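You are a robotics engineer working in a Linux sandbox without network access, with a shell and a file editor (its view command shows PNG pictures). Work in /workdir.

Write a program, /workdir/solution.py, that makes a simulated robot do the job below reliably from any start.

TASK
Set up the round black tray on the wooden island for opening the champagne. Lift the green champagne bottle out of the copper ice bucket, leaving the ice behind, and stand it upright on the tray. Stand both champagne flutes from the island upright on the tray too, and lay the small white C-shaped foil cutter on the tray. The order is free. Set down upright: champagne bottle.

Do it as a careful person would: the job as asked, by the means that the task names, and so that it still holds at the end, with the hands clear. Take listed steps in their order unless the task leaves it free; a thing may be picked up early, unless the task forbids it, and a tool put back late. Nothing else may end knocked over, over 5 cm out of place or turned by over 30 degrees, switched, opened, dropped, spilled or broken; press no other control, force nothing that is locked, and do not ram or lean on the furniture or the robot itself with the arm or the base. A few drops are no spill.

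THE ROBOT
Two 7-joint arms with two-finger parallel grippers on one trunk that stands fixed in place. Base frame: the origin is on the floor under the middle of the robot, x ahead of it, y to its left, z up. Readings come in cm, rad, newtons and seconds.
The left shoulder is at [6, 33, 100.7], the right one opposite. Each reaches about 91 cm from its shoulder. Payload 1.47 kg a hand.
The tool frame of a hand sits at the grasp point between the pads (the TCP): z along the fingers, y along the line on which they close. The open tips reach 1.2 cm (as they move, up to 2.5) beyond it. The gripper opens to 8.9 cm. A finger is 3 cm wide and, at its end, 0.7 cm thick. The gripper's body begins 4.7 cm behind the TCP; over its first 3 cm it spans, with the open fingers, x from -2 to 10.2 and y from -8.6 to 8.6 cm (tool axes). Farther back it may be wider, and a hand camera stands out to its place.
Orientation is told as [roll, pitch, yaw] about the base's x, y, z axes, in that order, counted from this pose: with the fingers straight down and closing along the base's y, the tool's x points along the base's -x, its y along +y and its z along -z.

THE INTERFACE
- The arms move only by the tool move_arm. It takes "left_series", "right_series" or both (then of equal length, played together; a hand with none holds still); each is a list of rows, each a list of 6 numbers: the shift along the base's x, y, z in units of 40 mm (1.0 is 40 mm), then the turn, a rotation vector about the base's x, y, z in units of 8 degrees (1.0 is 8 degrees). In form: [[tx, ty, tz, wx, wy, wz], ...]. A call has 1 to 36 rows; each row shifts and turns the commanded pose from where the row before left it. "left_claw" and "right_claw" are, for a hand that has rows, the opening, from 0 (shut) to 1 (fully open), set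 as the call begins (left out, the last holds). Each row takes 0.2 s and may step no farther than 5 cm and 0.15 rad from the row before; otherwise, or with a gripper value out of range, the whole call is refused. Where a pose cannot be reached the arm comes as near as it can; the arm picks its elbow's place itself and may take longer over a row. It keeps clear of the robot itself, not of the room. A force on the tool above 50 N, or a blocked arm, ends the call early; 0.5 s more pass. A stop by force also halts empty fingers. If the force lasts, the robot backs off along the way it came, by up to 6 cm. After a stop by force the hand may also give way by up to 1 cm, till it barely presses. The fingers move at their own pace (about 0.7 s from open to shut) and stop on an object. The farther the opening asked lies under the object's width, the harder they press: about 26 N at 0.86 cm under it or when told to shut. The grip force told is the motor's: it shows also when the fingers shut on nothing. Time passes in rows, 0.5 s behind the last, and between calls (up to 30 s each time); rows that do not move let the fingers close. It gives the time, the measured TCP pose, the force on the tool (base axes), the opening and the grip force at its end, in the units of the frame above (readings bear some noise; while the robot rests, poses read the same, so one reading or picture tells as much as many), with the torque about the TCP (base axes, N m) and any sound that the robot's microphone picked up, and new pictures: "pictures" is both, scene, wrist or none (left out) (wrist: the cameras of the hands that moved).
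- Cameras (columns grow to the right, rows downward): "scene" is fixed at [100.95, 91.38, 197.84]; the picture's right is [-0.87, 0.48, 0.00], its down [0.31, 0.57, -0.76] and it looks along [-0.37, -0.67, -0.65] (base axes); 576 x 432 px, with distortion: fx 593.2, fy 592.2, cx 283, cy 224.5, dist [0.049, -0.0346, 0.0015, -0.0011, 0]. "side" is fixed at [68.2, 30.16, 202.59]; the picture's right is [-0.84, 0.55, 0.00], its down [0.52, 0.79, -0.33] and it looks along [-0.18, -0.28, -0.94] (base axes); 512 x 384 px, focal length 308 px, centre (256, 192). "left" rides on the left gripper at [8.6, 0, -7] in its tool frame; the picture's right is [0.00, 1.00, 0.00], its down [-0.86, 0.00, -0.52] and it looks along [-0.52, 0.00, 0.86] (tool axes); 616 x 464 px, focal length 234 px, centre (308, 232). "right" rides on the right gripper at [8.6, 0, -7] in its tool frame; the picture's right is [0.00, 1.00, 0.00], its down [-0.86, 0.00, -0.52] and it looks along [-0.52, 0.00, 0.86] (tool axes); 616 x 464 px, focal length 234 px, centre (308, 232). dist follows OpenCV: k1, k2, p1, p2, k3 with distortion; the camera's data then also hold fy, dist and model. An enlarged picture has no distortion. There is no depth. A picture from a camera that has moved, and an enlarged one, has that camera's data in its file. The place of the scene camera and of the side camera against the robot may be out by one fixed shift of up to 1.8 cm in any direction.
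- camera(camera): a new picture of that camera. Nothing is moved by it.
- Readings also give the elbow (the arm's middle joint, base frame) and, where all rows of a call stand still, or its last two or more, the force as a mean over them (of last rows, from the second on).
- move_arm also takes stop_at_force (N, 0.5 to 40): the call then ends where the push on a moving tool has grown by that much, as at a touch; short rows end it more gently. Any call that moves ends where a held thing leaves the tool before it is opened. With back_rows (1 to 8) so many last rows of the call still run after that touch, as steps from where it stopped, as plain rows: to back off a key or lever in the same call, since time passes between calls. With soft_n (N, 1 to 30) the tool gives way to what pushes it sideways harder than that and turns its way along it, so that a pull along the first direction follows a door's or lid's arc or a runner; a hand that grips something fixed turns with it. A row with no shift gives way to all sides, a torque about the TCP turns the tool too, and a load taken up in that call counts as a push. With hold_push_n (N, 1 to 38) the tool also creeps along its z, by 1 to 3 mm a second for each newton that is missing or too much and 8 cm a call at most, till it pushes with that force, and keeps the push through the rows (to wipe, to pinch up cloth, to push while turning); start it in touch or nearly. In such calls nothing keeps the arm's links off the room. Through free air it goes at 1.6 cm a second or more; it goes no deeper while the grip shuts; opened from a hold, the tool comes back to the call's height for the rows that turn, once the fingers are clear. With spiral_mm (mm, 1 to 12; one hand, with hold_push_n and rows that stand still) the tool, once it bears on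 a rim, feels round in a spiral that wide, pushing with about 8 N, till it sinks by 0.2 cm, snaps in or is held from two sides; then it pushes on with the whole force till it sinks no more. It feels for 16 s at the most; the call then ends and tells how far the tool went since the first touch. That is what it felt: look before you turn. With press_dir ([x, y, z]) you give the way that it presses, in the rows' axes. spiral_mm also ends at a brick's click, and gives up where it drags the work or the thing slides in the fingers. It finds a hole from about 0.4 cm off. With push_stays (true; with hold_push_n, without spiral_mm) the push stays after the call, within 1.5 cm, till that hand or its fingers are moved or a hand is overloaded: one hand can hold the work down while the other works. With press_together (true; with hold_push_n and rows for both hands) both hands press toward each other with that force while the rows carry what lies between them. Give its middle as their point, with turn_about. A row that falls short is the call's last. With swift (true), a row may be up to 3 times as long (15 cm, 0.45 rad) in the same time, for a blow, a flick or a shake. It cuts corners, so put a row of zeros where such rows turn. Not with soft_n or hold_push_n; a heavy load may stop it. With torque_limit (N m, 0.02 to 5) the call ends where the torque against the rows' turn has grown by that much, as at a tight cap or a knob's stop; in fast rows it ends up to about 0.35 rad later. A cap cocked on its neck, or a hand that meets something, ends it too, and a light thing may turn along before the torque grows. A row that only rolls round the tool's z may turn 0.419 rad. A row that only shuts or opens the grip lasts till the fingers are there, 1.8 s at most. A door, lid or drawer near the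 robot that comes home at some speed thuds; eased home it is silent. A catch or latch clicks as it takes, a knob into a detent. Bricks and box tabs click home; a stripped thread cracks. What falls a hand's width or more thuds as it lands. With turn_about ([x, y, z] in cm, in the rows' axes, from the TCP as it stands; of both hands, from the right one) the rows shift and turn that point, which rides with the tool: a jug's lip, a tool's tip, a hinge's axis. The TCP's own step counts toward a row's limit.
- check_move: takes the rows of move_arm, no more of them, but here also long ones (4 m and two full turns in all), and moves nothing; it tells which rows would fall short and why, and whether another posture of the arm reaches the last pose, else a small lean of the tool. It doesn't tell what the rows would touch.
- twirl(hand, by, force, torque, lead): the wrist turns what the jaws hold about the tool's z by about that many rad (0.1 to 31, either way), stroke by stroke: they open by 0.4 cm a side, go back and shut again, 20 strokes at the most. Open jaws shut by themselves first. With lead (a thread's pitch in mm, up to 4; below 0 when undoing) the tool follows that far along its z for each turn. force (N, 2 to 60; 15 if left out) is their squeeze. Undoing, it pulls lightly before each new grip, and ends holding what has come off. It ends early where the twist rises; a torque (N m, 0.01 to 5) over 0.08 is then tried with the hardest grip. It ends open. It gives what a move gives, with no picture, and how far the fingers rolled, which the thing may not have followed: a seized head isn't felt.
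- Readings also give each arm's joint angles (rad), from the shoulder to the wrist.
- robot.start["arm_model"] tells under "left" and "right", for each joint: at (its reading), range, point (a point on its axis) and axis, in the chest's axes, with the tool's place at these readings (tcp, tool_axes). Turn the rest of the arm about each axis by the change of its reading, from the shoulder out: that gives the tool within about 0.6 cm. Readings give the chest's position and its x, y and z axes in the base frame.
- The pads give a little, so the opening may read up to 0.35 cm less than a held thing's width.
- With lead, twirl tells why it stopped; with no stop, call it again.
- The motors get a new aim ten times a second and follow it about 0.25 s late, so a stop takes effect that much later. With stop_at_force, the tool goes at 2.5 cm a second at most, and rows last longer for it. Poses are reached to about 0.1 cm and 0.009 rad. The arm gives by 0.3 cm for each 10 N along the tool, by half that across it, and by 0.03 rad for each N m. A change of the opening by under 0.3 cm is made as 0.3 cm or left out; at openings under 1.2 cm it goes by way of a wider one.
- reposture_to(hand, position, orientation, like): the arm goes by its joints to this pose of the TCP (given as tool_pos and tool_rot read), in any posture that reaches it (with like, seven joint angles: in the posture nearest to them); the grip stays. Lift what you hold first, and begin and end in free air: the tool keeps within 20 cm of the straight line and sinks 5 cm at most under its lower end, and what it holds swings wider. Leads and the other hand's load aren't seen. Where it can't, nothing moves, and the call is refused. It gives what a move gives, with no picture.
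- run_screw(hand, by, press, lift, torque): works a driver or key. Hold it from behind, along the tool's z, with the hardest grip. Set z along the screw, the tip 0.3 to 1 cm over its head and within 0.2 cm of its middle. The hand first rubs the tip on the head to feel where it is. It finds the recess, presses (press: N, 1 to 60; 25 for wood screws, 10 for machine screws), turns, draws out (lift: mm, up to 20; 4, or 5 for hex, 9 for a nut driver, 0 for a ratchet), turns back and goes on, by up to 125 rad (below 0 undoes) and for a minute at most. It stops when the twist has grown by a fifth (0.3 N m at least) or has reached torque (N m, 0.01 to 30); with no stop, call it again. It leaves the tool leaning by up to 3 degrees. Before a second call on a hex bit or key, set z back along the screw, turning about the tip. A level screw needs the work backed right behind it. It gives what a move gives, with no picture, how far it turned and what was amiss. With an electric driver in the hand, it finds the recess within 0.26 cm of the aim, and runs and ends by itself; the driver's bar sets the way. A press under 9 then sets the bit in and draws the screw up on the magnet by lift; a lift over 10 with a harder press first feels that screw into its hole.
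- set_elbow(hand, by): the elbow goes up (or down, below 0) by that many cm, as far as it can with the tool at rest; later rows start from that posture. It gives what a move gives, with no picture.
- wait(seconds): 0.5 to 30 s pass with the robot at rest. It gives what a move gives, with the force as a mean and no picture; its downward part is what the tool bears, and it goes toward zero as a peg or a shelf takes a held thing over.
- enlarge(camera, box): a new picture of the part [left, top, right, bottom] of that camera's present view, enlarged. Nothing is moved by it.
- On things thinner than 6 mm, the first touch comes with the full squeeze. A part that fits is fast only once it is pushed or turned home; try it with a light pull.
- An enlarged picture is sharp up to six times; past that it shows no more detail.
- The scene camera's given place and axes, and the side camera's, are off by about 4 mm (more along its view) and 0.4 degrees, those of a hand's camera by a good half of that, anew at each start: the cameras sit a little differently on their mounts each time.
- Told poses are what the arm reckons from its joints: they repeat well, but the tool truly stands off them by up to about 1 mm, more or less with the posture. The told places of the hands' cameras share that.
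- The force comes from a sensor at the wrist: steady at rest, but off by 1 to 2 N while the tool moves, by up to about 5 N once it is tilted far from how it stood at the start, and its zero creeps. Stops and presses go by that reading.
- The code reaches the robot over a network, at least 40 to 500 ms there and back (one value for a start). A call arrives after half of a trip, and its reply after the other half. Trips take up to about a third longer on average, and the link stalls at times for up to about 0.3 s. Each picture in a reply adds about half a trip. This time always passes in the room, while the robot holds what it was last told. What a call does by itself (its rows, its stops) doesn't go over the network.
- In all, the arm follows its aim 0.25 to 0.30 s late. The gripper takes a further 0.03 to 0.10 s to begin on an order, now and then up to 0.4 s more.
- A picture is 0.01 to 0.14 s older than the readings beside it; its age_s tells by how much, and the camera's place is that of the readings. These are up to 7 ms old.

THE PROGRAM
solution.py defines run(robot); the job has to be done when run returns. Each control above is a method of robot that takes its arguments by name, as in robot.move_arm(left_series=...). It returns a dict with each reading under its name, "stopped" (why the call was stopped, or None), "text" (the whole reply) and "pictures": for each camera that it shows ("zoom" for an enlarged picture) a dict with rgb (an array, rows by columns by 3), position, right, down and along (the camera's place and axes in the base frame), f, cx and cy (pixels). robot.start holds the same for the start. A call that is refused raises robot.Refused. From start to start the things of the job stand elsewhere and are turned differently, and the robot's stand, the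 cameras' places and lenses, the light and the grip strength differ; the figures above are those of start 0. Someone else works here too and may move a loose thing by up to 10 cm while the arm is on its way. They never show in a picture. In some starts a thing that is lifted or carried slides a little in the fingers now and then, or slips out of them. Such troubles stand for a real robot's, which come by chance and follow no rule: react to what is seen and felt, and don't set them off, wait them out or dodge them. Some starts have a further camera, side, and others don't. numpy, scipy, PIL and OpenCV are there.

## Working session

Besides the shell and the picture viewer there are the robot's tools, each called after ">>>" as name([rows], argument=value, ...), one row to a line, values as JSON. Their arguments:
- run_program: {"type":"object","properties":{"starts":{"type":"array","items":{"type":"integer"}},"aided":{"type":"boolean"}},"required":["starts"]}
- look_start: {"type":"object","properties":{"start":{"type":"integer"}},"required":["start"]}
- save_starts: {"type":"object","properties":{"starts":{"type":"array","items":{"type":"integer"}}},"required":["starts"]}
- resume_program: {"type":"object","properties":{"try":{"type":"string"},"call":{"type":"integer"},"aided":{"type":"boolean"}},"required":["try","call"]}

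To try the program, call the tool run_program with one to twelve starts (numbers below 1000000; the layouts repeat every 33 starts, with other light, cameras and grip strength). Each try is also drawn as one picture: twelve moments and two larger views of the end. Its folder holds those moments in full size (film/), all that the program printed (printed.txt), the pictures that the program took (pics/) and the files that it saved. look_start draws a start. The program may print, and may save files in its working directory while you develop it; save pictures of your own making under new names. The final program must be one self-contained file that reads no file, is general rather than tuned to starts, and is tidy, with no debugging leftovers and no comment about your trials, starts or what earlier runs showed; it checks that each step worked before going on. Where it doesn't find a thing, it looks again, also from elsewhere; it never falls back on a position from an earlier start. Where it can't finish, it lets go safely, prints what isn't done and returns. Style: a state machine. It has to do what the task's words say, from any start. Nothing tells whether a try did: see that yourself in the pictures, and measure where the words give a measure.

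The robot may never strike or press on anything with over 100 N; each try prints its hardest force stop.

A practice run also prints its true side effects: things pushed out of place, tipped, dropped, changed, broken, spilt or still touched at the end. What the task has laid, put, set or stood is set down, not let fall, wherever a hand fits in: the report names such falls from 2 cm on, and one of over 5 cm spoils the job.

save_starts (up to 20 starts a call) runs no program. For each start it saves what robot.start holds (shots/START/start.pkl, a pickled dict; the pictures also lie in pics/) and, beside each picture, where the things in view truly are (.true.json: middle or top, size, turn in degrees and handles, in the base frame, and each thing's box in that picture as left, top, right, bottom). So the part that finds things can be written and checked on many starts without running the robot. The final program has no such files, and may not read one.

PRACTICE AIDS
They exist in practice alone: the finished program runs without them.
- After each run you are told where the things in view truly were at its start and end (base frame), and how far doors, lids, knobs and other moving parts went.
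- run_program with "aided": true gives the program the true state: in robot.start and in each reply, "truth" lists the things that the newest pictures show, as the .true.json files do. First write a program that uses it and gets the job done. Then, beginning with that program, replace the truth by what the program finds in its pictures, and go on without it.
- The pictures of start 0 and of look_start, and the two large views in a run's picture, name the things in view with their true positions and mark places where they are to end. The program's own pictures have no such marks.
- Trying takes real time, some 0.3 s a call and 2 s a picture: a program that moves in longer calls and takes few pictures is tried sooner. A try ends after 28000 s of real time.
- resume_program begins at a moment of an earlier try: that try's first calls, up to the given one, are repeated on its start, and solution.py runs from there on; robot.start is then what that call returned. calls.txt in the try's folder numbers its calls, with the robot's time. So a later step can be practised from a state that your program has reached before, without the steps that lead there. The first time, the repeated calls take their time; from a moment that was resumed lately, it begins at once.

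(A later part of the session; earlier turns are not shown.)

```bash
cd /workdir && ls && ls dev runs | head -80 && wc -l dev/core.py && sed -n 1,330p dev/core.py
```

```text
dev
pics
runs
shots
solution.py
start0
dev:
__pycache__
base.py
build.sh
core.py
core_a.py
core_b.py
ev1.py
ev2.py
ev3.py
ev4.py
ev5.py
ev6.py
ev7.py
exp1.py
exp2.py
fake.py
fk1.py
fk2.py
fk3.py
fk4.py
harness.py
iktest.py
kin.py
learn1.py
learn2.py
learn3.py
logs.py
see0.py
see1.py
stats.py
v1.py
v2.py

runs:
003_start0
004_start0
005_start0
006_start0
007_start12
007_start23
008_start11
008_start23
008_start4
009_start1
009_start10
009_start13
009_start16
009_start2
009_start27
009_start28
009_start3
009_start30
009_start31
009_start5
009_start7
010_start23
011_start7
012_start0
012_start23
012_start3
013_start1
013_start10
013_start11
013_start12
013_start13
013_start2
013_start4
013_start5
013_start6
013_start7
013_start8
013_start9
014_start13
014_start15
014_start20
014_start22
014_start30
014_start8
966 dev/core.py
"""Sets up the tray for opening the champagne.

The right hand moves the bottle, the left hand the flutes and the foil cutter.
All things are found by matching their shapes in the hand cameras' pictures.

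Units are cm, rad and N, in the base frame.
  place: (x, y, z, yaw) of a thing's foot
  pose:  (x, y, z, azimuth, pitch) of a hand; the fingers close along a level line
  grip:  (ahead, left, up, turn, pitch) of a hand against the thing that it takes
"""
from collections import namedtuple
from dataclasses import dataclass

import cv2
import numpy as np
from scipy.spatial.transform import Rotation

QUARTER = np.pi / 2


# ---------------------------------------------------------------- geometry

def unit(vectors):
    return vectors / np.maximum(np.linalg.norm(vectors, axis=-1, keepdims=True), 1e-9)


def direction(angle):
    return np.stack([np.cos(angle), np.sin(angle)], -1)


def wrapped(angle):
    return (angle + np.pi) % (2 * np.pi) - np.pi


def excess(a, b):
    return np.maximum(a - b, 0)


def apart(a, b):
    """Level distance between places or poses."""
    return np.linalg.norm(a[..., :2] - b[..., :2], axis=-1)


def columns(*values):
    return np.stack(np.broadcast_arrays(*values), -1).astype(float)


def shifted(pose, ahead=0.0, up=0.0):
    x, y, z, azimuth, pitch = np.moveaxis(pose, -1, 0)
    return columns(x + ahead * np.cos(azimuth), y + ahead * np.sin(azimuth), z + up, azimuth, pitch)


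def tool_axes(pose):
    azimuth, pitch = pose[..., 3], pose[..., 4]
    z = columns(np.cos(azimuth) * np.cos(pitch), np.sin(azimuth) * np.cos(pitch), -np.sin(pitch))
    y = columns(np.sin(azimuth), -np.cos(azimuth), 0)
    return np.stack([np.cross(y, z), y, z], -1)


def hand_pose(place, grip):
    azimuth = place[..., 3] + grip[..., 3]
    at = place[..., :2] + grip[..., :1] * direction(azimuth) + grip[..., 1:2] * direction(azimuth + QUARTER)
    return columns(at[..., 0], at[..., 1], place[..., 2] + grip[..., 2], azimuth, grip[..., 4])


def held_place(pose, grip):
    at = pose[:2] - grip[0] * direction(pose[3]) - grip[1] * direction(pose[3] + QUARTER)
    return np.r_[at, pose[2] - grip[2], pose[3] - grip[3]]


def progress(path):
    """The way done at each pose of a path; 0.04 rad count as much as 1 cm."""
    moves = np.diff(path, axis=0)
    lengths = np.maximum(np.linalg.norm(moves[:, :3], axis=1), np.linalg.norm(moves[:, 3:], axis=1) / 0.04)
    return np.r_[0, np.cumsum(lengths + 1e-6)]


def resampled(path, shares):
    done = progress(path)
    return np.stack([np.interp(shares * done[-1], done, column) for column in path.T], -1)


def legs(path, length):
    count = int(np.ceil(progress(path)[-1] / length))
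    return resampled(path, np.linspace(0, 1, 4 * count + 1)[1:]).reshape(count, 4, -1)


def clearance(centres, radii, posts):
    """Least distance between spheres and upright cylinders (x, y, radius, top)."""
    posts = np.reshape(posts, (-1, 4))
    aside = apart(centres[..., None, :], posts) - posts[:, 2]
    above = centres[..., None, 2] - posts[:, 3]
    distance = np.hypot(np.maximum(aside, 0), np.maximum(above, 0)) + np.minimum(np.maximum(aside, above), 0)
    return (distance - radii[:, None]).min(axis=(-1, -2), initial=50.0)


# ---------------------------------------------------------------- shapes
# A round thing is described by marks (height, radius, slope, angle, side, weight).
# The angle counts from the side that faces the camera; a mark without one lies on the silhouette.

def flank(profile, heights, weight=1.0):
    def radius(height):
        return np.interp(height, *np.transpose(profile))
    return [(h, radius(h), (radius(h + 0.1) - radius(h - 0.1)) / 0.2, np.nan, side, weight)
            for h in heights for side in (1, -1)]


def ring(height, radius, degrees, weight=1.0):
    return [(height, radius, 0.0, np.radians(d), side, weight) for d in degrees for side in (1, -1)]


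def c_pattern(wall):
    """Points (x, y, whiteness) of a C that opens toward x, from half of its wall (x, y, half width)."""
    points = np.mgrid[-4.23:4.3:0.47, -4.23:4.3:0.47].reshape(2, -1).T
    points = points[np.hypot(*points.T) < 4.2]
    x, y, width = [np.interp(np.linspace(0, len(wall) - 1, 40), range(len(wall)), c) for c in np.transpose(wall)]
    inside = (width - np.hypot(points[:, :1] - x, np.abs(points[:, 1:]) - y)).max(1)
    return np.float32(np.c_[points, np.clip(inside / 0.4 + 0.5, 0, 1)])


FLUTE_PROFILE = [(13.0, 0.4), (15.0, 3.1), (28.5, 2.65)]
FLUTE_MARKS = np.float32(
    flank(FLUTE_PROFILE, np.arange(16.5, 28, 1.4)) + flank(FLUTE_PROFILE, (13.7, 14.3), 0.7)
    + ring(28.5, 2.65, range(9, 180, 18)) + ring(15.8, 3.08, (15, 45, 75), 0.5)
    + ring(0.1, 3.7, range(15, 150, 30), 0.4))
BOTTLE_PROFILE = [(8, 4.4), (12, 4.25), (14, 4.05), (17, 3.33), (19, 2.55), (20, 2.25),
                  (23, 1.69), (25, 1.5), (27, 1.5), (28.3, 1.9), (32, 1.62)]
BOTTLE_MARKS = np.float32(
    flank(BOTTLE_PROFILE, np.arange(17.5, 27)) + flank(BOTTLE_PROFILE, (9, 11, 13, 15, 30.3, 31.4), 0.7)
    + ring(17.15, 3.27, (12, 36, 60)) + ring(18.6, 2.68, (12, 36, 60))
    + ring(28.2, 1.85, (15, 45)) + ring(32.2, 1.5, (110, 138, 166)))
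BOTTLE_GLASS = np.float32([mark for h in (9, 11, 13, 15) for mark in ring(h, 4.1, (15, 45))])
TRAY_MARKS = np.float32(ring(2.4, 17.2, range(65, 180, 10)))
CUTTER_RINGS = np.float32(ring(0.8, 2.35, range(11, 180, 22)) + ring(0.8, 3.9, range(11, 180, 22))
                          + ring(0.8, 0.6, (45, 135)))
CUTTER_PATTERN = c_pattern([(-2.68, 0, 0.58), (-2.26, 1.05, 0.58), (-1.52, 1.89, 0.52), (-0.52, 2.42, 0.47),
                            (0.47, 2.57, 0.42), (1.58, 2.36, 0.32), (2.2, 2.31, 0.21)])


# ---------------------------------------------------------------- seeing

def blurred(image, sigma):
    return cv2.GaussianBlur(image, (0, 0), sigma)


class View:
    """One picture of a hand camera. Its scores tell how well a thing fits at each of many places:
    about 0.5 where it is, about 0 where it is not or cannot be seen. Scores of views add up."""

    def __init__(self, picture, tcp, axes, gap):
        self.position = np.float32(picture['position'])
        self.focal = picture['f']
        lens = np.array([[self.focal, 0, picture['cx']], [0, self.focal, picture['cy']], [0, 0, 1]])
        self.matrix = np.float32(lens @ [picture['right'], picture['down'], picture['along']])
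        tone = blurred(np.log(np.float32(picture['rgb']) + 25), 0.7)
        red, green, blue = tone.transpose(2, 0, 1)
        self.layers = {'edges': self.edge_field(tone), 'free': self.beside_gripper(red.shape, tcp, axes, gap),
                       'wood': 2 * red - blue, 'white': blue.copy(),
                       'green': np.clip(10 * (green - np.maximum(red, blue)), 0, 1)}

    @staticmethod
    def edge_field(tone):
        """Edge directions as double angles; faint glass edges count nearly as much as strong ones."""
        gx, gy = cv2.Sobel(tone, -1, 1, 0, scale=0.125), cv2.Sobel(tone, -1, 0, 1, scale=0.125)
        field = blurred(np.dstack([(gx * gx - gy * gy).sum(2), (2 * gx * gy).sum(2)]), 0.8)
        strength = blurred((gx * gx + gy * gy).sum(2), 0.8)
        return field / (strength + 0.3 * blurred(strength, 4.0) + 2 * np.median(strength) + 1e-4)[..., None]

    def beside_gripper(self, shape, tcp, axes, gap):
        half, tip = gap / 2, 2.6 - 1.3 * (gap / FULL_GAP) ** 2
        pad = [(x, half + y, tip - z) for x in (-1.6, 1.6) for y, z in ((0, 0), (0.8, 0), (0, 4.5), (1.7, 4.5))]
        link = [(x, half + y, tip - z) for x in (-1.9, 1.9) for y, z in ((0, 4), (1.7, 4.6), (3.5, 7.8), (-1.5, 7.8))]
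        body = [(x, y, z) for x in (0.0, 3.6) for y in (0.0, 4.2) for z in (-4.7, -7.5)]
        free = np.zeros(shape, np.float32)
        free[1:-1, 1:-1] = 1
        for part in (pad, link, body):
            for side in (1, -1):
                pixels, _ = self.project(tcp + (np.array(part) * [1, side, 1]) @ axes.T)
                cv2.fillConvexPoly(free, cv2.convexHull(np.int32(pixels)), 0)
        return cv2.erode(free, np.ones((5, 5)))

    def project(self, points):
        rays = (np.float32(points) - self.position) @ self.matrix.T
        depth = np.maximum(rays[..., 2], 0.01)
        return np.clip(rays[..., :2] / depth[..., None], -9999, 9999), depth

    def sample(self, layer, pixels, blur=0):
        key = (layer, blur) if blur else layer
        if key not in self.layers:
            self.layers[key] = blurred(self.layers[layer], blur)
        return cv2.remap(self.layers[key], np.ascontiguousarray(pixels), None, cv2.INTER_LINEAR)

    def trace(self, places, marks):
        """Where the marks appear, the way that their edges run there, and the weights of those in sight."""
        height, radius, slope, angle, side, weight = marks.T
        offset = self.position - places[:, :3]
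        distance = np.maximum(np.hypot(offset[:, :1], offset[:, 1:2]), 1e-3)
        ex, ey = offset[:, :1] / distance, offset[:, 1:2] / distance
        grazing = (radius + slope * (offset[:, 2:] - height)) / distance
        on_ring = np.isfinite(angle)
        cos = np.where(on_ring, np.cos(np.nan_to_num(angle)), np.clip(grazing, -1, 1))
        sin = side * np.sqrt(1 - cos * cos)
        rx, ry = cos * ex - sin * ey, cos * ey + sin * ex
        pixels, depth = self.project(places[:, None, :3] + np.dstack([radius * rx, radius * ry, height + 0 * rx]))
        runs = np.dstack([np.where(on_ring, -ry, slope * rx), np.where(on_ring, rx, slope * ry), ~on_ring + 0 * rx])
        runs = runs @ self.matrix.T
        seen = np.where(depth < 12, (depth > 3) & (np.abs(pixels).max(-1) < 9999), self.sample('free', pixels))
        seen = seen * (on_ring | (np.abs(grazing) < 1))
        return pixels, runs[..., :2] - pixels * runs[..., 2:], seen * (weight / weight.sum())

    def shows(self, place, marks):
        return self.trace(np.float32([place]), marks)[2].sum() > 0.5

    def outline(self, places, marks, step):
        pixels, runs, weights = self.trace(places, marks)
        distance = np.linalg.norm(places[:, :3].mean(0) + [0, 0, 20] - self.position)
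        field = self.sample('edges', pixels, float(np.clip(round(0.8 * step * self.focal / distance) / 2, 0.5, 5)))
        u, v = runs.transpose(2, 0, 1)
        agreement = -(field[..., 0] * (u * u - v * v) + field[..., 1] * 2 * u * v) / (u * u + v * v + 1e-9)
        return ((agreement - 0.1) * weights).sum(1)

    def flute(self, places, step):
        return self.outline(places, FLUTE_MARKS, step)

    def green_glass(self, places, step):
        pixels, _, weights = self.trace(places, BOTTLE_GLASS)
        return (self.sample('green', pixels, 2) * weights).sum(1)

    def bottle(self, places, step):
        return self.outline(places, BOTTLE_MARKS, step) + 0.15 * self.green_glass(places, step)

    def tray(self, places, step):
        band = np.float32([0, max(0.7 * step, 0.35), 0, 0, 0, 0])
        inner, _, inner_weights = self.trace(places, TRAY_MARKS - band)
        outer, _, outer_weights = self.trace(places, TRAY_MARKS + band)
        contrast = np.tanh((self.sample('wood', outer) - self.sample('wood', inner)) / 1.2)
        return (contrast * np.minimum(inner_weights, outer_weights)).sum(1)

    def white_ring(self, places, step):
        pixels, _, weights = self.trace(places, CUTTER_RINGS)
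        white, radius = self.sample('white', pixels), CUTTER_RINGS[:, 1]
        ground = np.maximum(white[:, radius > 3].mean(1), white[:, radius < 1].mean(1))
        wall = white[:, (radius > 1) & (radius < 3)]
        return np.tanh(2 * (wall - ground[:, None])).mean(1) * weights.sum(1) ** 4

    def cutter(self, places, step):
        x, y, pattern = CUTTER_PATTERN.T
        cos, sin = np.cos(places[:, 3:]), np.sin(places[:, 3:])
        pixels, _ = self.project(places[:, None, :3] + np.dstack([cos * x - sin * y, sin * x + cos * y, 0.9 + 0 * x * sin]))
        seen = self.sample('free', pixels) + 1e-6

        def mean(values):
            return (seen * values).sum(1, keepdims=True) / seen.sum(1, keepdims=True)
        white = self.sample('white', pixels, 0.8)
        white, pattern = white - mean(white), pattern - mean(pattern)
        likeness = mean(white * pattern) / np.sqrt((mean(white ** 2) + 0.01) * (mean(pattern ** 2) + 0.005))
        return (likeness[:, 0] - 0.3) * np.minimum(1.4 * seen.mean(1), 1)


Find = namedtuple('Find', 'place score')
FAINT, CLEAR, CERTAIN = 0.18, 0.3, 0.5
FAMILIAR = 0.25     # what is added to the score of a thing that is where it was before


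def scan(views, score, centre, reach, step):
    """Scores a grid of places about the centre."""
    steps = step * np.array([1, 1, 1, 0.4])
    counts = np.round(reach / steps)
    ticks = [middle + size * np.arange(-count, count + 1) for middle, size, count in zip(centre, steps, counts)]
    places = np.float32(np.stack(np.meshgrid(*ticks), -1).reshape(-1, 4))
    chunks = np.array_split(places, len(places) // 4000 + 1)
    return places, sum(np.concatenate([score(view, chunk, step) for chunk in chunks]) for view in views)


def refine(views, score, centre, reach, step):
    """The best place within reach of the centre."""
    while True:
        places, scores = scan(views, score, centre, np.array(reach), step)
        centre = places[scores.argmax()].astype(float)
        if step < 0.08:
            return Find(centre, float(scores.max()))
        reach, step = np.minimum(reach, 1.3 * step * np.array([1, 1, 1, 0.4])), step / 2.4


def seek(views, kind, centre, reach, tries):
    """Separate places within reach where a thing of this kind may be, the best first."""
    places, scores = scan(views, kind.cue, centre, np.r_[reach, 0], kind.step)
    leeway = np.minimum(kind.leeway, (99, 99, reach[2], 99))
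    finds = []
    for _ in range(tries):
        seed = places[scores.argmax()]
        scores[apart(places, seed) < kind.foot] = -99
        finds.append(refine(views, kind.score, seed, leeway, min(kind.leeway[0] / 2, 0.6)))
    finds.sort(key=lambda find: -find.score)
    return [find for i, find in enumerate(finds) if all(apart(find.place, f.place) > kind.foot for f in finds[:i])]


# ---------------------------------------------------------------- things

@dataclass(frozen=True, eq=False)
class Kind:
    name: str
    foot: float             # radius of what it stands on
    marks: np.ndarray       # what has to be in sight to judge it
    cue: object             # score that finds it roughly, on a grid of this step
    step: float
    score: object           # score that finds it exactly, this near to the cue
    leeway: tuple
    posts: tuple = ()       # upright cylinders (radius, height) that enclose it
    opening: float = 0.0    # gap to go round it with
    squeeze: float = 0.0    # gap asked for to hold it
    gaps: tuple = ()        # range of the gap while it is held
    touch: float = 0.0      # force that tells that it stands
    spots: tuple = ()       # wished spots on the tray, (away, left) as the left shoulder sees them


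FULL_GAP = 8.9
TRAY = Kind('tray', 17.5, TRAY_MARKS, View.tray, 2.0, View.tray, (2, 2, 2, 0))
BOTTLE = Kind('bottle', 4.4, BOTTLE_MARKS, View.green_glass, 2.0, View.bottle, (4, 4, 6, 0),
              posts=((4.5, 15.0), (3.2, 19.0), (2.3, 32.4)), opening=FULL_GAP, squeeze=0.0, gaps=(3.0, 3.9),
              touch=8.0, spots=((2.5, -9.5),))
FLUTE = Kind('flute', 3.7, FLUTE_MARKS, View.flute, 0.55, View.flute, (0.6, 0.6, 0.6, 0),
             posts=((3.2, 28.6), (3.7, 1.0)), opening=FULL_GAP, squeeze=4.4, gaps=(5.0, 6.3),
             touch=3.0, spots=((8.5, 4.0), (-2.5, 9.7)))
CUTTER = Kind('foil cutter', 3.2, CUTTER_RINGS, View.white_ring, 0.6, View.cutter, (1.2, 1.2, 0, np.pi),
              opening=3.2, squeeze=0.0, gaps=(0.7, 1.8), touch=3.0, spots=((-9.7, -2.7),))

TRAY_FLOOR, TRAY_INSIDE, TRAY_SPOTS = 0.4, 16.4, 10.3
BUCKET_RADIUS, BUCKET_HEIGHT = 12.5, 22.5
NECK_HEIGHT, UNDER_HOOD, BOWL_HEIGHT, FINGERTIP = 25.4, 26.6, 25.0, 2.5
```

```bash
cd /workdir && sed -n 330,700p dev/core.py
```

```text
NECK_HEIGHT, UNDER_HOOD, BOWL_HEIGHT, FINGERTIP = 25.4, 26.6, 25.0, 2.5
CARRY_HEIGHT = 4.0
MOVED, MOST_MOVED, MOST_SLIDE = 1.5, 12.0, 1.3
MOST_TRIES, MOST_TROUBLES, MOST_STEPS = 6, 8, 400


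class Thing:
    def __init__(self, kind):
        self.kind, self.place, self.tries = kind, None, 0
        self.seen = self.put_back = False

    def fit(self, views, rise):
        """The best fit close to where the thing is believed to be."""
        return refine(views, self.kind.score, self.place, (MOVED, MOVED, rise, 0.3 * (self.kind is CUTTER)), 0.3)


def stand_off(kind, pose, share=1.0):
    """The pose from which the open hand goes straight in to a grip, or a share of the way out to it."""
    if kind is FLUTE:
        level = np.clip((0.6 - pose[..., 4]) / 0.4, 0, 1)
        back, up = 4.0 + 4.0 * level, 7.5 - 3.0 * level
    else:
        back, up = (8.0, 4.0) if kind is BOTTLE else (0.0, 12.0)
    return shifted(pose, -back * share, up * share)


# ---------------------------------------------------------------- arms

DOWNWARD = np.diag([-1, 1, -1])
PLAIN_POSTURE = [0.0, -0.9, 0.0, 2.0, 0.0, 1.1, 0.0]

# Poses high above all things, for the left and the right hand: (bearing, distance from the shoulder, z, pitch).
NEAR_LOOKOUT = ((-0.1, 27, 131, QUARTER), (0.1, 27, 131, QUARTER))
WIDE_LOOKOUT = ((0.08, 39, 136, 0.8), (-0.5, 30, 138, 0.7))
TRAY_LOOKOUT = ((-0.2, 31, 138, 0.6), (0.1, 32, 138, 0.6))
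SPARE_LOOKOUTS = (((-0.5, 38, 136, 1.0), (-0.15, 40, 139, 0.8)), ((0.3, 30, 136, 1.0), (-0.75, 26, 138, 0.8)))


class Stuck(Exception):
    """A move did not end where it should."""


class Link:
    """The robot and its newest readings."""

    def __init__(self, robot):
        self.robot, self.now = robot, robot.start

    def play(self, series, **options):
        """Plays rows for one or both hands; tells why they were stopped, if so."""
        count = max(map(len, series.values()))
        padded = {hand: np.vstack([rows, np.zeros((count - len(rows), 6))]) for hand, rows in series.items()}
        for first in range(0, count, 36):
            part = {f'{hand}_series': rows[first:first + 36].tolist() for hand, rows in padded.items()}
            self.now = self.robot.move_arm(**part, **options)
            if self.now['stopped']:
                break
        return self.now['stopped']


class Sweep:
    """How an arm will go through waypoints: it turns its joints as little as it can.
    Many paths are tried at once; the arrays run over legs, steps and paths."""

    def __init__(self, arm, *waypoints):
        self.arm = arm
        path = np.stack(np.broadcast_arrays(arm.pose(), *waypoints)).reshape(len(waypoints) + 1, -1, 5)
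        self.poses = np.linspace(path[:-1], path[1:], 11, axis=1)[:, 1:]
        joints, postures = np.tile(arm.read('joint angles'), (path.shape[1], 1)), []
        points, hinges, tool = arm.skeleton(joints)
        for poses in np.concatenate(self.poses):
            for _ in range(2):
                miss = np.c_[(poses[:, :3] - points[:, -1]) / 50, np.cross(tool, tool_axes(poses), axis=1).sum(2) / 2]
                rates = np.dstack([np.cross(hinges, points[:, -1:] - points[:, :-1]) / 50, hinges])
                gram = rates.transpose(0, 2, 1) @ rates + 2e-4 * np.eye(6)
                turns = rates @ np.linalg.solve(gram, miss[..., None])
                turns = turns[..., 0] / np.maximum(np.abs(turns).max(1) / 0.4, 1)
                joints = np.clip(joints + turns, *arm.limits)
                points, hinges, tool = arm.skeleton(joints)
            postures.append((joints, points, hinges, np.sqrt(np.linalg.eigvalsh(gram)[:, 0])))
        self.joints, self.points, self.hinges, self.agility = [
            np.reshape(part, self.poses.shape[:3] + part[0].shape[1:]) for part in zip(*postures)]

    def travel(self):
        return np.linalg.norm(np.diff(np.concatenate(self.joints), axis=0), axis=-1).sum(0)

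    def strain(self, part):
        """Cost of each path, in a part of its legs, for postures that are hard to reach or to steer."""
        shoulder, elbow, wrist, tcp = [self.points[..., i, :] for i in (0, 3, 5, 7)]
        span = np.linalg.norm(wrist - shoulder, axis=-1)
        play = np.minimum(self.joints - self.arm.limits[0], self.arm.limits[1] - self.joints)
        swing = np.abs(elbow[..., 1]) - np.abs(shoulder[..., 1]) - excess(elbow[..., 0], shoulder[..., 0])
        short = 20 * excess(np.linalg.norm(tcp - self.poses[..., :3], axis=-1), 0.5)
        stretched, folded = 0.1 * excess(span, 59) ** 2, 0.03 * excess(27, span) ** 2
        wound = (4 * excess(np.abs(self.joints[..., [2, 4]]), 0.7) ** 2).sum(-1) + (50 * excess(0.3, play) ** 2).sum(-1)
        singular = 8000 * excess(0.07, self.agility) ** 2
        out_behind = 1.5 * excess(swing, 1) ** 2        # where the cameras have not looked
        return (short + stretched + folded + wound + singular + out_behind)[part].max(1).mean(0)

    def body(self, gap):
        """Spheres that enclose the hand and the forearm."""
        pairs = [(gap / 2 + 0.3, 0.5, 1.7), (gap / 2 + 1.3, -3.0, 2.0), (gap / 2 + 2.7, -6.2, 1.8),
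                 (2.5, -7.7, 3.2), (1.5, -12.0, 4.3)]
        hand = np.array([(0, side * y, z, radius) for y, z, radius in pairs for side in (-1, 1)]
                        + [(-4.5, 0, -10.8, 3.0), (8.4, 0, -7.5, 2.8)]
                        + [(0, 0, -17.0, 4.5), (0, 0, -21.5, 4.5), (0, 0, -26.0, 4.8)])
        centres = self.poses[..., None, :3] + np.einsum('...ij,kj->...ki', tool_axes(self.poses), hand[:, :3])
        elbow, wrist = self.points[..., 3, :], self.points[..., 5, :]
        forearm = [wrist + k * (elbow - wrist) + aside * self.hinges[..., 3 if k > 0.5 else 5, :]
                   for k in (0, 0.2, 0.45, 0.7, 1) for aside in (-4, 4)]
        return np.concatenate([centres, np.stack(forearm, -2)], -2), np.r_[hand[:, 3], np.full(len(forearm), 5.0)]


class Arm:
    def __init__(self, link, hand):
        self.link, self.hand = link, hand
        model = link.now['arm_model'][hand]
        points = np.vstack([model['point'], model['tcp']]) + link.now['chest position']
        self.shoulder, self.bones = points[0], np.diff(points, axis=0)
        self.hinges, self.tool = unit(np.array(model['axis'])), np.transpose(model['tool_axes'])
        self.zero, self.limits = np.array(model['at']), np.transpose(model['range'])
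        self.heading = self.bearing(points[-1]) - self.zero[6] * self.hinges[6] @ self.tool[:, 2]

    def read(self, name):
        return np.array(self.link.now[f'{self.hand}_{name}'], float)

    def gap(self):
        return float(self.read('finger_gap'))

    def support(self):
        """Upward force on the tool."""
        return self.read('ft_force')[2]

    def axes(self):
        return Rotation.from_euler('xyz', self.read('tool_rot')).as_matrix() @ DOWNWARD

    def bearing(self, point):
        return np.arctan2(point[..., 1] - self.shoulder[1], point[..., 0] - self.shoulder[0])

    def pose(self):
        x, y, z = self.axes().T
        azimuth = self.heading + wrapped(np.arctan2(y[0], -y[1]) - self.heading)
        return np.r_[self.read('tool_pos'), azimuth, np.arctan2(-z[2], x[2])]

    def lookout(self, lookouts):
        bearing, distance, z, pitch = lookouts[self.hand == 'right']
        return np.r_[self.shoulder[:2] + distance * direction(bearing), z, bearing, pitch]

    def view(self):
        picture = self.link.robot.camera(camera=self.hand)['pictures'][self.hand]
        return View(picture, self.read('tool_pos'), self.axes(), self.gap())

    def skeleton(self, joints):
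        """For many postures: the joints' places with the TCP last, the joints' axes and the tool's axes."""
        turn, points, hinges = np.eye(3), [np.tile(self.shoulder, (len(joints), 1))], []
        for hinge, bone, angles in zip(self.hinges, self.bones, (joints - self.zero).T):
            turn = turn @ Rotation.from_rotvec(np.outer(angles, hinge)).as_matrix()
            hinges.append(turn @ hinge)
            points.append(points[-1] + turn @ bone)
        return np.stack(points, 1), np.stack(hinges, 1), turn @ self.tool

    def rows(self, waypoints, step):
        """Rows through the waypoints, about a step long, with a soft start and end."""
        path = np.vstack([self.pose(), *waypoints])
        askew = Rotation.from_matrix(self.axes() @ tool_axes(path[0]).T).as_rotvec()
        count = int(np.ceil((progress(path)[-1] + np.linalg.norm(askew) / 0.04) / step)) + 2
        pace = np.minimum(np.minimum(np.arange(1, count + 1), np.arange(count, 0, -1)), 3)
        shares = np.r_[0, np.cumsum(pace)] / pace.sum()
        poses = resampled(path, shares)
        axes = Rotation.from_rotvec(np.outer(1 - shares, askew)).as_matrix() @ tool_axes(poses)
        turns = Rotation.from_matrix(axes[1:] @ axes[:-1].transpose(0, 2, 1)).as_rotvec()
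        self.heading = poses[:, 3].mean()
        return np.c_[np.diff(poses[:, :3], axis=0) / 4, np.degrees(turns) / 8]

    def confirm(self, goal):
        if progress(np.array([self.pose(), goal]))[-1] > 2.0:
            raise Stuck(self.link.now['stopped'] or f'the {self.hand} hand fell short')

    def move(self, *waypoints, step=2.0):
        self.link.play({self.hand: self.rows(waypoints, step)})
        self.confirm(waypoints[-1])

    def feel(self, up, force, step=0.3):
        """Moves up or down until something is touched; tells whether it was."""
        rows = self.rows([shifted(self.pose(), up=up)], step)
        return bool(self.link.play({self.hand: rows}, stop_at_force=force))

    def wound(self, angle):
        return np.abs(self.read('joint angles')[[2, 4]]).max() > angle

    def unwind(self, pose):
        orientation = Rotation.from_matrix(tool_axes(pose) @ DOWNWARD).as_euler('xyz')
        self.link.now = self.link.robot.reposture_to(
            hand=self.hand, position=pose[:3].tolist(), orientation=orientation.tolist(), like=PLAIN_POSTURE)
        self.confirm(pose)

    def set_gap(self, gap):
        self.link.play({self.hand: np.zeros((3, 6))}, **{f'{self.hand}_claw': float(np.clip(gap / FULL_GAP, 0, 1))})
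        return self.gap()


# ---------------------------------------------------------------- the job

class Job:
    """The state machine. Each state does one step, checks it and returns the next state."""

    def __init__(self, robot):
        self.link = Link(robot)
        self.arms = self.left, self.right = Arm(self.link, 'left'), Arm(self.link, 'right')
        self.tray = Thing(TRAY)
        self.things = [Thing(BOTTLE), Thing(FLUTE), Thing(FLUTE), Thing(CUTTER)]
        self.bucket = None
        self.arm, self.thing, self.grip = self.right, None, None
        self.holding, self.trail = False, []
        self.first_height = self.unloaded = self.carry_z = 0.0
        self.inspected, self.troubles = False, 0

    # What is known about the things

    def known(self, but=None):
        return [thing for thing in self.things if thing.place is not None and thing is not but]

    def standing(self):
        return self.known(self.thing if self.holding else None)

    def table(self):
        return self.tray.place[2]

    def on_tray(self, thing):
        return thing.place is not None and apart(thing.place, self.tray.place) < TRAY_INSIDE - thing.kind.foot

    def due(self, thing):
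        """A thing that was only put back on the tray is moved on to its spot while others still need the room."""
        in_the_way = (thing.put_back and apart(thing.place, self.wished_spot(thing)) > 4
                      and not all(map(self.on_tray, self.things)))
        return thing.seen and thing.tries < MOST_TRIES and (in_the_way or not self.on_tray(thing))

    def ground(self, place):
        return self.table() + TRAY_FLOOR * (apart(place, self.tray.place) < TRAY_INSIDE)

    def in_bucket(self, thing):
        return thing.kind is BOTTLE and thing.place[2] > self.table() + 4

    def carry_level(self, thing):
        return self.table() + (BUCKET_HEIGHT + 3 if self.in_bucket(thing) else CARRY_HEIGHT)

    def note(self, thing, place):
        if thing is self.tray and thing.place is not None:
            for rider in filter(self.on_tray, self.standing()):
                rider.place[:2] += place[:2] - thing.place[:2]
        thing.place, thing.seen = place, True
        if self.in_bucket(thing):
            self.bucket = place.copy()

    def identify(self, views):
        """Searches the whole work space; tells whether everything was found."""
        for thing in self.things:
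            thing.seen = False
        best = seek(views, TRAY, (62, -4, 87, 0), (40, 46, 15), 2)[0]
        if best.score < CERTAIN:
            return False
        self.note(self.tray, best.place)
        for kind, rise in ((BOTTLE, 6), (FLUTE, 0), (CUTTER, 0)):
            finds = seek(views, kind, (62, -5, self.table() + rise, 0), (44, 65, rise), 5)
            fits = [thing.fit(views, 0.5) for thing in self.known() if thing.kind is kind]
            finds += [Find(fit.place, fit.score + FAMILIAR) for fit in fits]
            for place, score in sorted(finds, key=lambda find: -find.score):
                missing = [thing for thing in self.things if thing.kind is kind and not thing.seen]
                free = all(apart(place, thing.place) > 5 for thing in self.things if thing.seen)
                if missing and free and score > CERTAIN:
                    self.note(min(missing, key=lambda t: 30 if t.place is None else apart(t.place, place)), place)
        return all(thing.seen for thing in self.things)

    def track(self, view):
        """Follows the things that are no longer where they were; tells whether there were any."""
        changed = False
        for thing in [self.tray] + self.standing():
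            kind = thing.kind
            if not view.shows(thing.place, kind.marks):
                continue
            here = thing.fit([view], 0.5)
            if here.score > CLEAR:
                continue
            others = [other.place for other in self.known(thing) if kind is not TRAY]
            for find in seek([view], kind, thing.place, (MOST_MOVED, MOST_MOVED, 0), 3):
                if find.score > max(CLEAR, 2 * here.score) and all(apart(find.place, other) > 5 for other in others):
                    self.note(thing, find.place)
                    changed = True
                    break
        return changed

    def measure(self, views):
        """Fits the chosen thing closely; tells whether the newest view shows it there."""
        kind = self.thing.kind
        place = self.thing.fit(views, 1.2).place
        if refine(views[-1:], kind.score, place, (0.3, 0.3, 0, 0), 0.15).score < FAINT:
            return False
        self.note(self.thing, place)
        return True

    def measure_held_flute(self, view):
        """Updates how far below the fingers the flute's foot hangs; tells whether it hangs upright."""
        pose = self.arm.pose()
        find = refine([view], View.flute, held_place(pose, self.grip) - (0, 0, 1.8, 0), (1.2, 1.2, 3.0, 0), 0.25)
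        if find.score > FAINT:
            self.grip[2] = pose[2] - find.place[2]
        return find.score > FAINT

    def gripped(self):
        low, high = self.thing.kind.gaps
        return low < self.arm.gap() < high

    def hangs_well(self, view):
        """Tells whether the lifted thing is still in the hand about as it was taken."""
        well = self.gripped()
        if self.thing.kind is BOTTLE:
            well = well and self.arm.support() < self.unloaded - 6
        if self.thing.kind is FLUTE:
            well = well and self.measure_held_flute(view) and self.grip[2] < self.first_height + MOST_SLIDE
        self.thing.place = held_place(self.arm.pose(), self.grip)
        return well

    # Planning

    def nearness(self, sweep, part, gap, things, loaded=False):
        """Cost of each path, in a part of its legs, for coming near to the things with the arm or its load."""
        centres, radii = sweep.body(gap)
        if loaded and self.thing.kind.posts:
            drops = np.arange(0, self.grip[2] - 3, 3.5)
            centres = np.concatenate([centres, sweep.poses[..., None, :3] - drops[:, None] * [0, 0, 1]], -2)
            radii = np.r_[radii, np.full(len(drops), self.thing.kind.foot)]
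        posts = [(*thing.place[:2], radius, thing.place[2] + height)
                 for thing in things for radius, height in thing.kind.posts]
        if self.bucket is not None:
            posts.append((*self.bucket[:2], BUCKET_RADIUS, self.table() + BUCKET_HEIGHT))
        room = clearance(centres[part], radii, posts)
        cost = 0.4 * excess(5, room) ** 2 + 60 * excess(1, room)
        return cost.max((0, 1)) + cost.mean((0, 1))

    def route(self, goal, *beyond):
        """A path of the working hand to the goal, bent through two points to keep clear of the things
        and to arrive in a posture that is good for the work at the poses beyond."""
        start, random = self.arm.pose(), np.random.default_rng(0)
        best = np.linspace(start, goal, 4)
        spread = (10, 10, 0, 0.3, 0) if self.holding else (10, 10, 8, 0.3, 0.2)
        for scale in (1.0, 1.0, 0.6, 0.4, 0.25):
            paths = np.tile(best[:, None], (1, 100, 1))
            paths[1:3, 1:] += scale * random.normal(size=(2, 99, 5)) * spread
            paths[..., 2] = np.maximum(paths[..., 2], min(start[2], goal[2]))
            paths[..., 4] = np.clip(paths[..., 4], min(start[4], goal[4]), max(start[4], goal[4], 1.0))
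            sweep = Sweep(self.arm, *paths[1:], *beyond)
            near = self.nearness(sweep, np.s_[:3], self.arm.gap(), self.standing(), self.holding)
            length = np.linalg.norm(np.diff(paths, axis=0) * (1, 1, 1, 15, 15), axis=2).sum(0)
            cost = near + sweep.strain(np.s_[:]) + 0.6 * sweep.travel() + 0.03 * length
            if beyond:
                cost += self.nearness(sweep, np.s_[3:], self.thing.kind.opening, self.known(self.thing))
            best = paths[:, cost.argmin()]
        return best

    def wished_spot(self, thing):
        """The first of the thing's spots on the tray that no other thing has taken."""
        away = unit(self.tray.place[:2] - self.left.shoulder[:2])
        spots = self.tray.place[:2] + np.array(thing.kind.spots) @ [away, (-away[1], away[0])]
        return next((spot for spot in spots if all(apart(spot, other.place) > 8 for other in self.known(thing))),
                    spots[-1])

    def plan_grip(self, arm, thing):
        """The best grip on a thing, and its cost, which is higher while other things bar the way to the tray."""
        kind, straight = thing.kind, arm.bearing(thing.place) - thing.place[3]
        if kind is CUTTER:
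            twists = wrapped(np.array([0, 0, np.pi, np.pi]) - straight)
```

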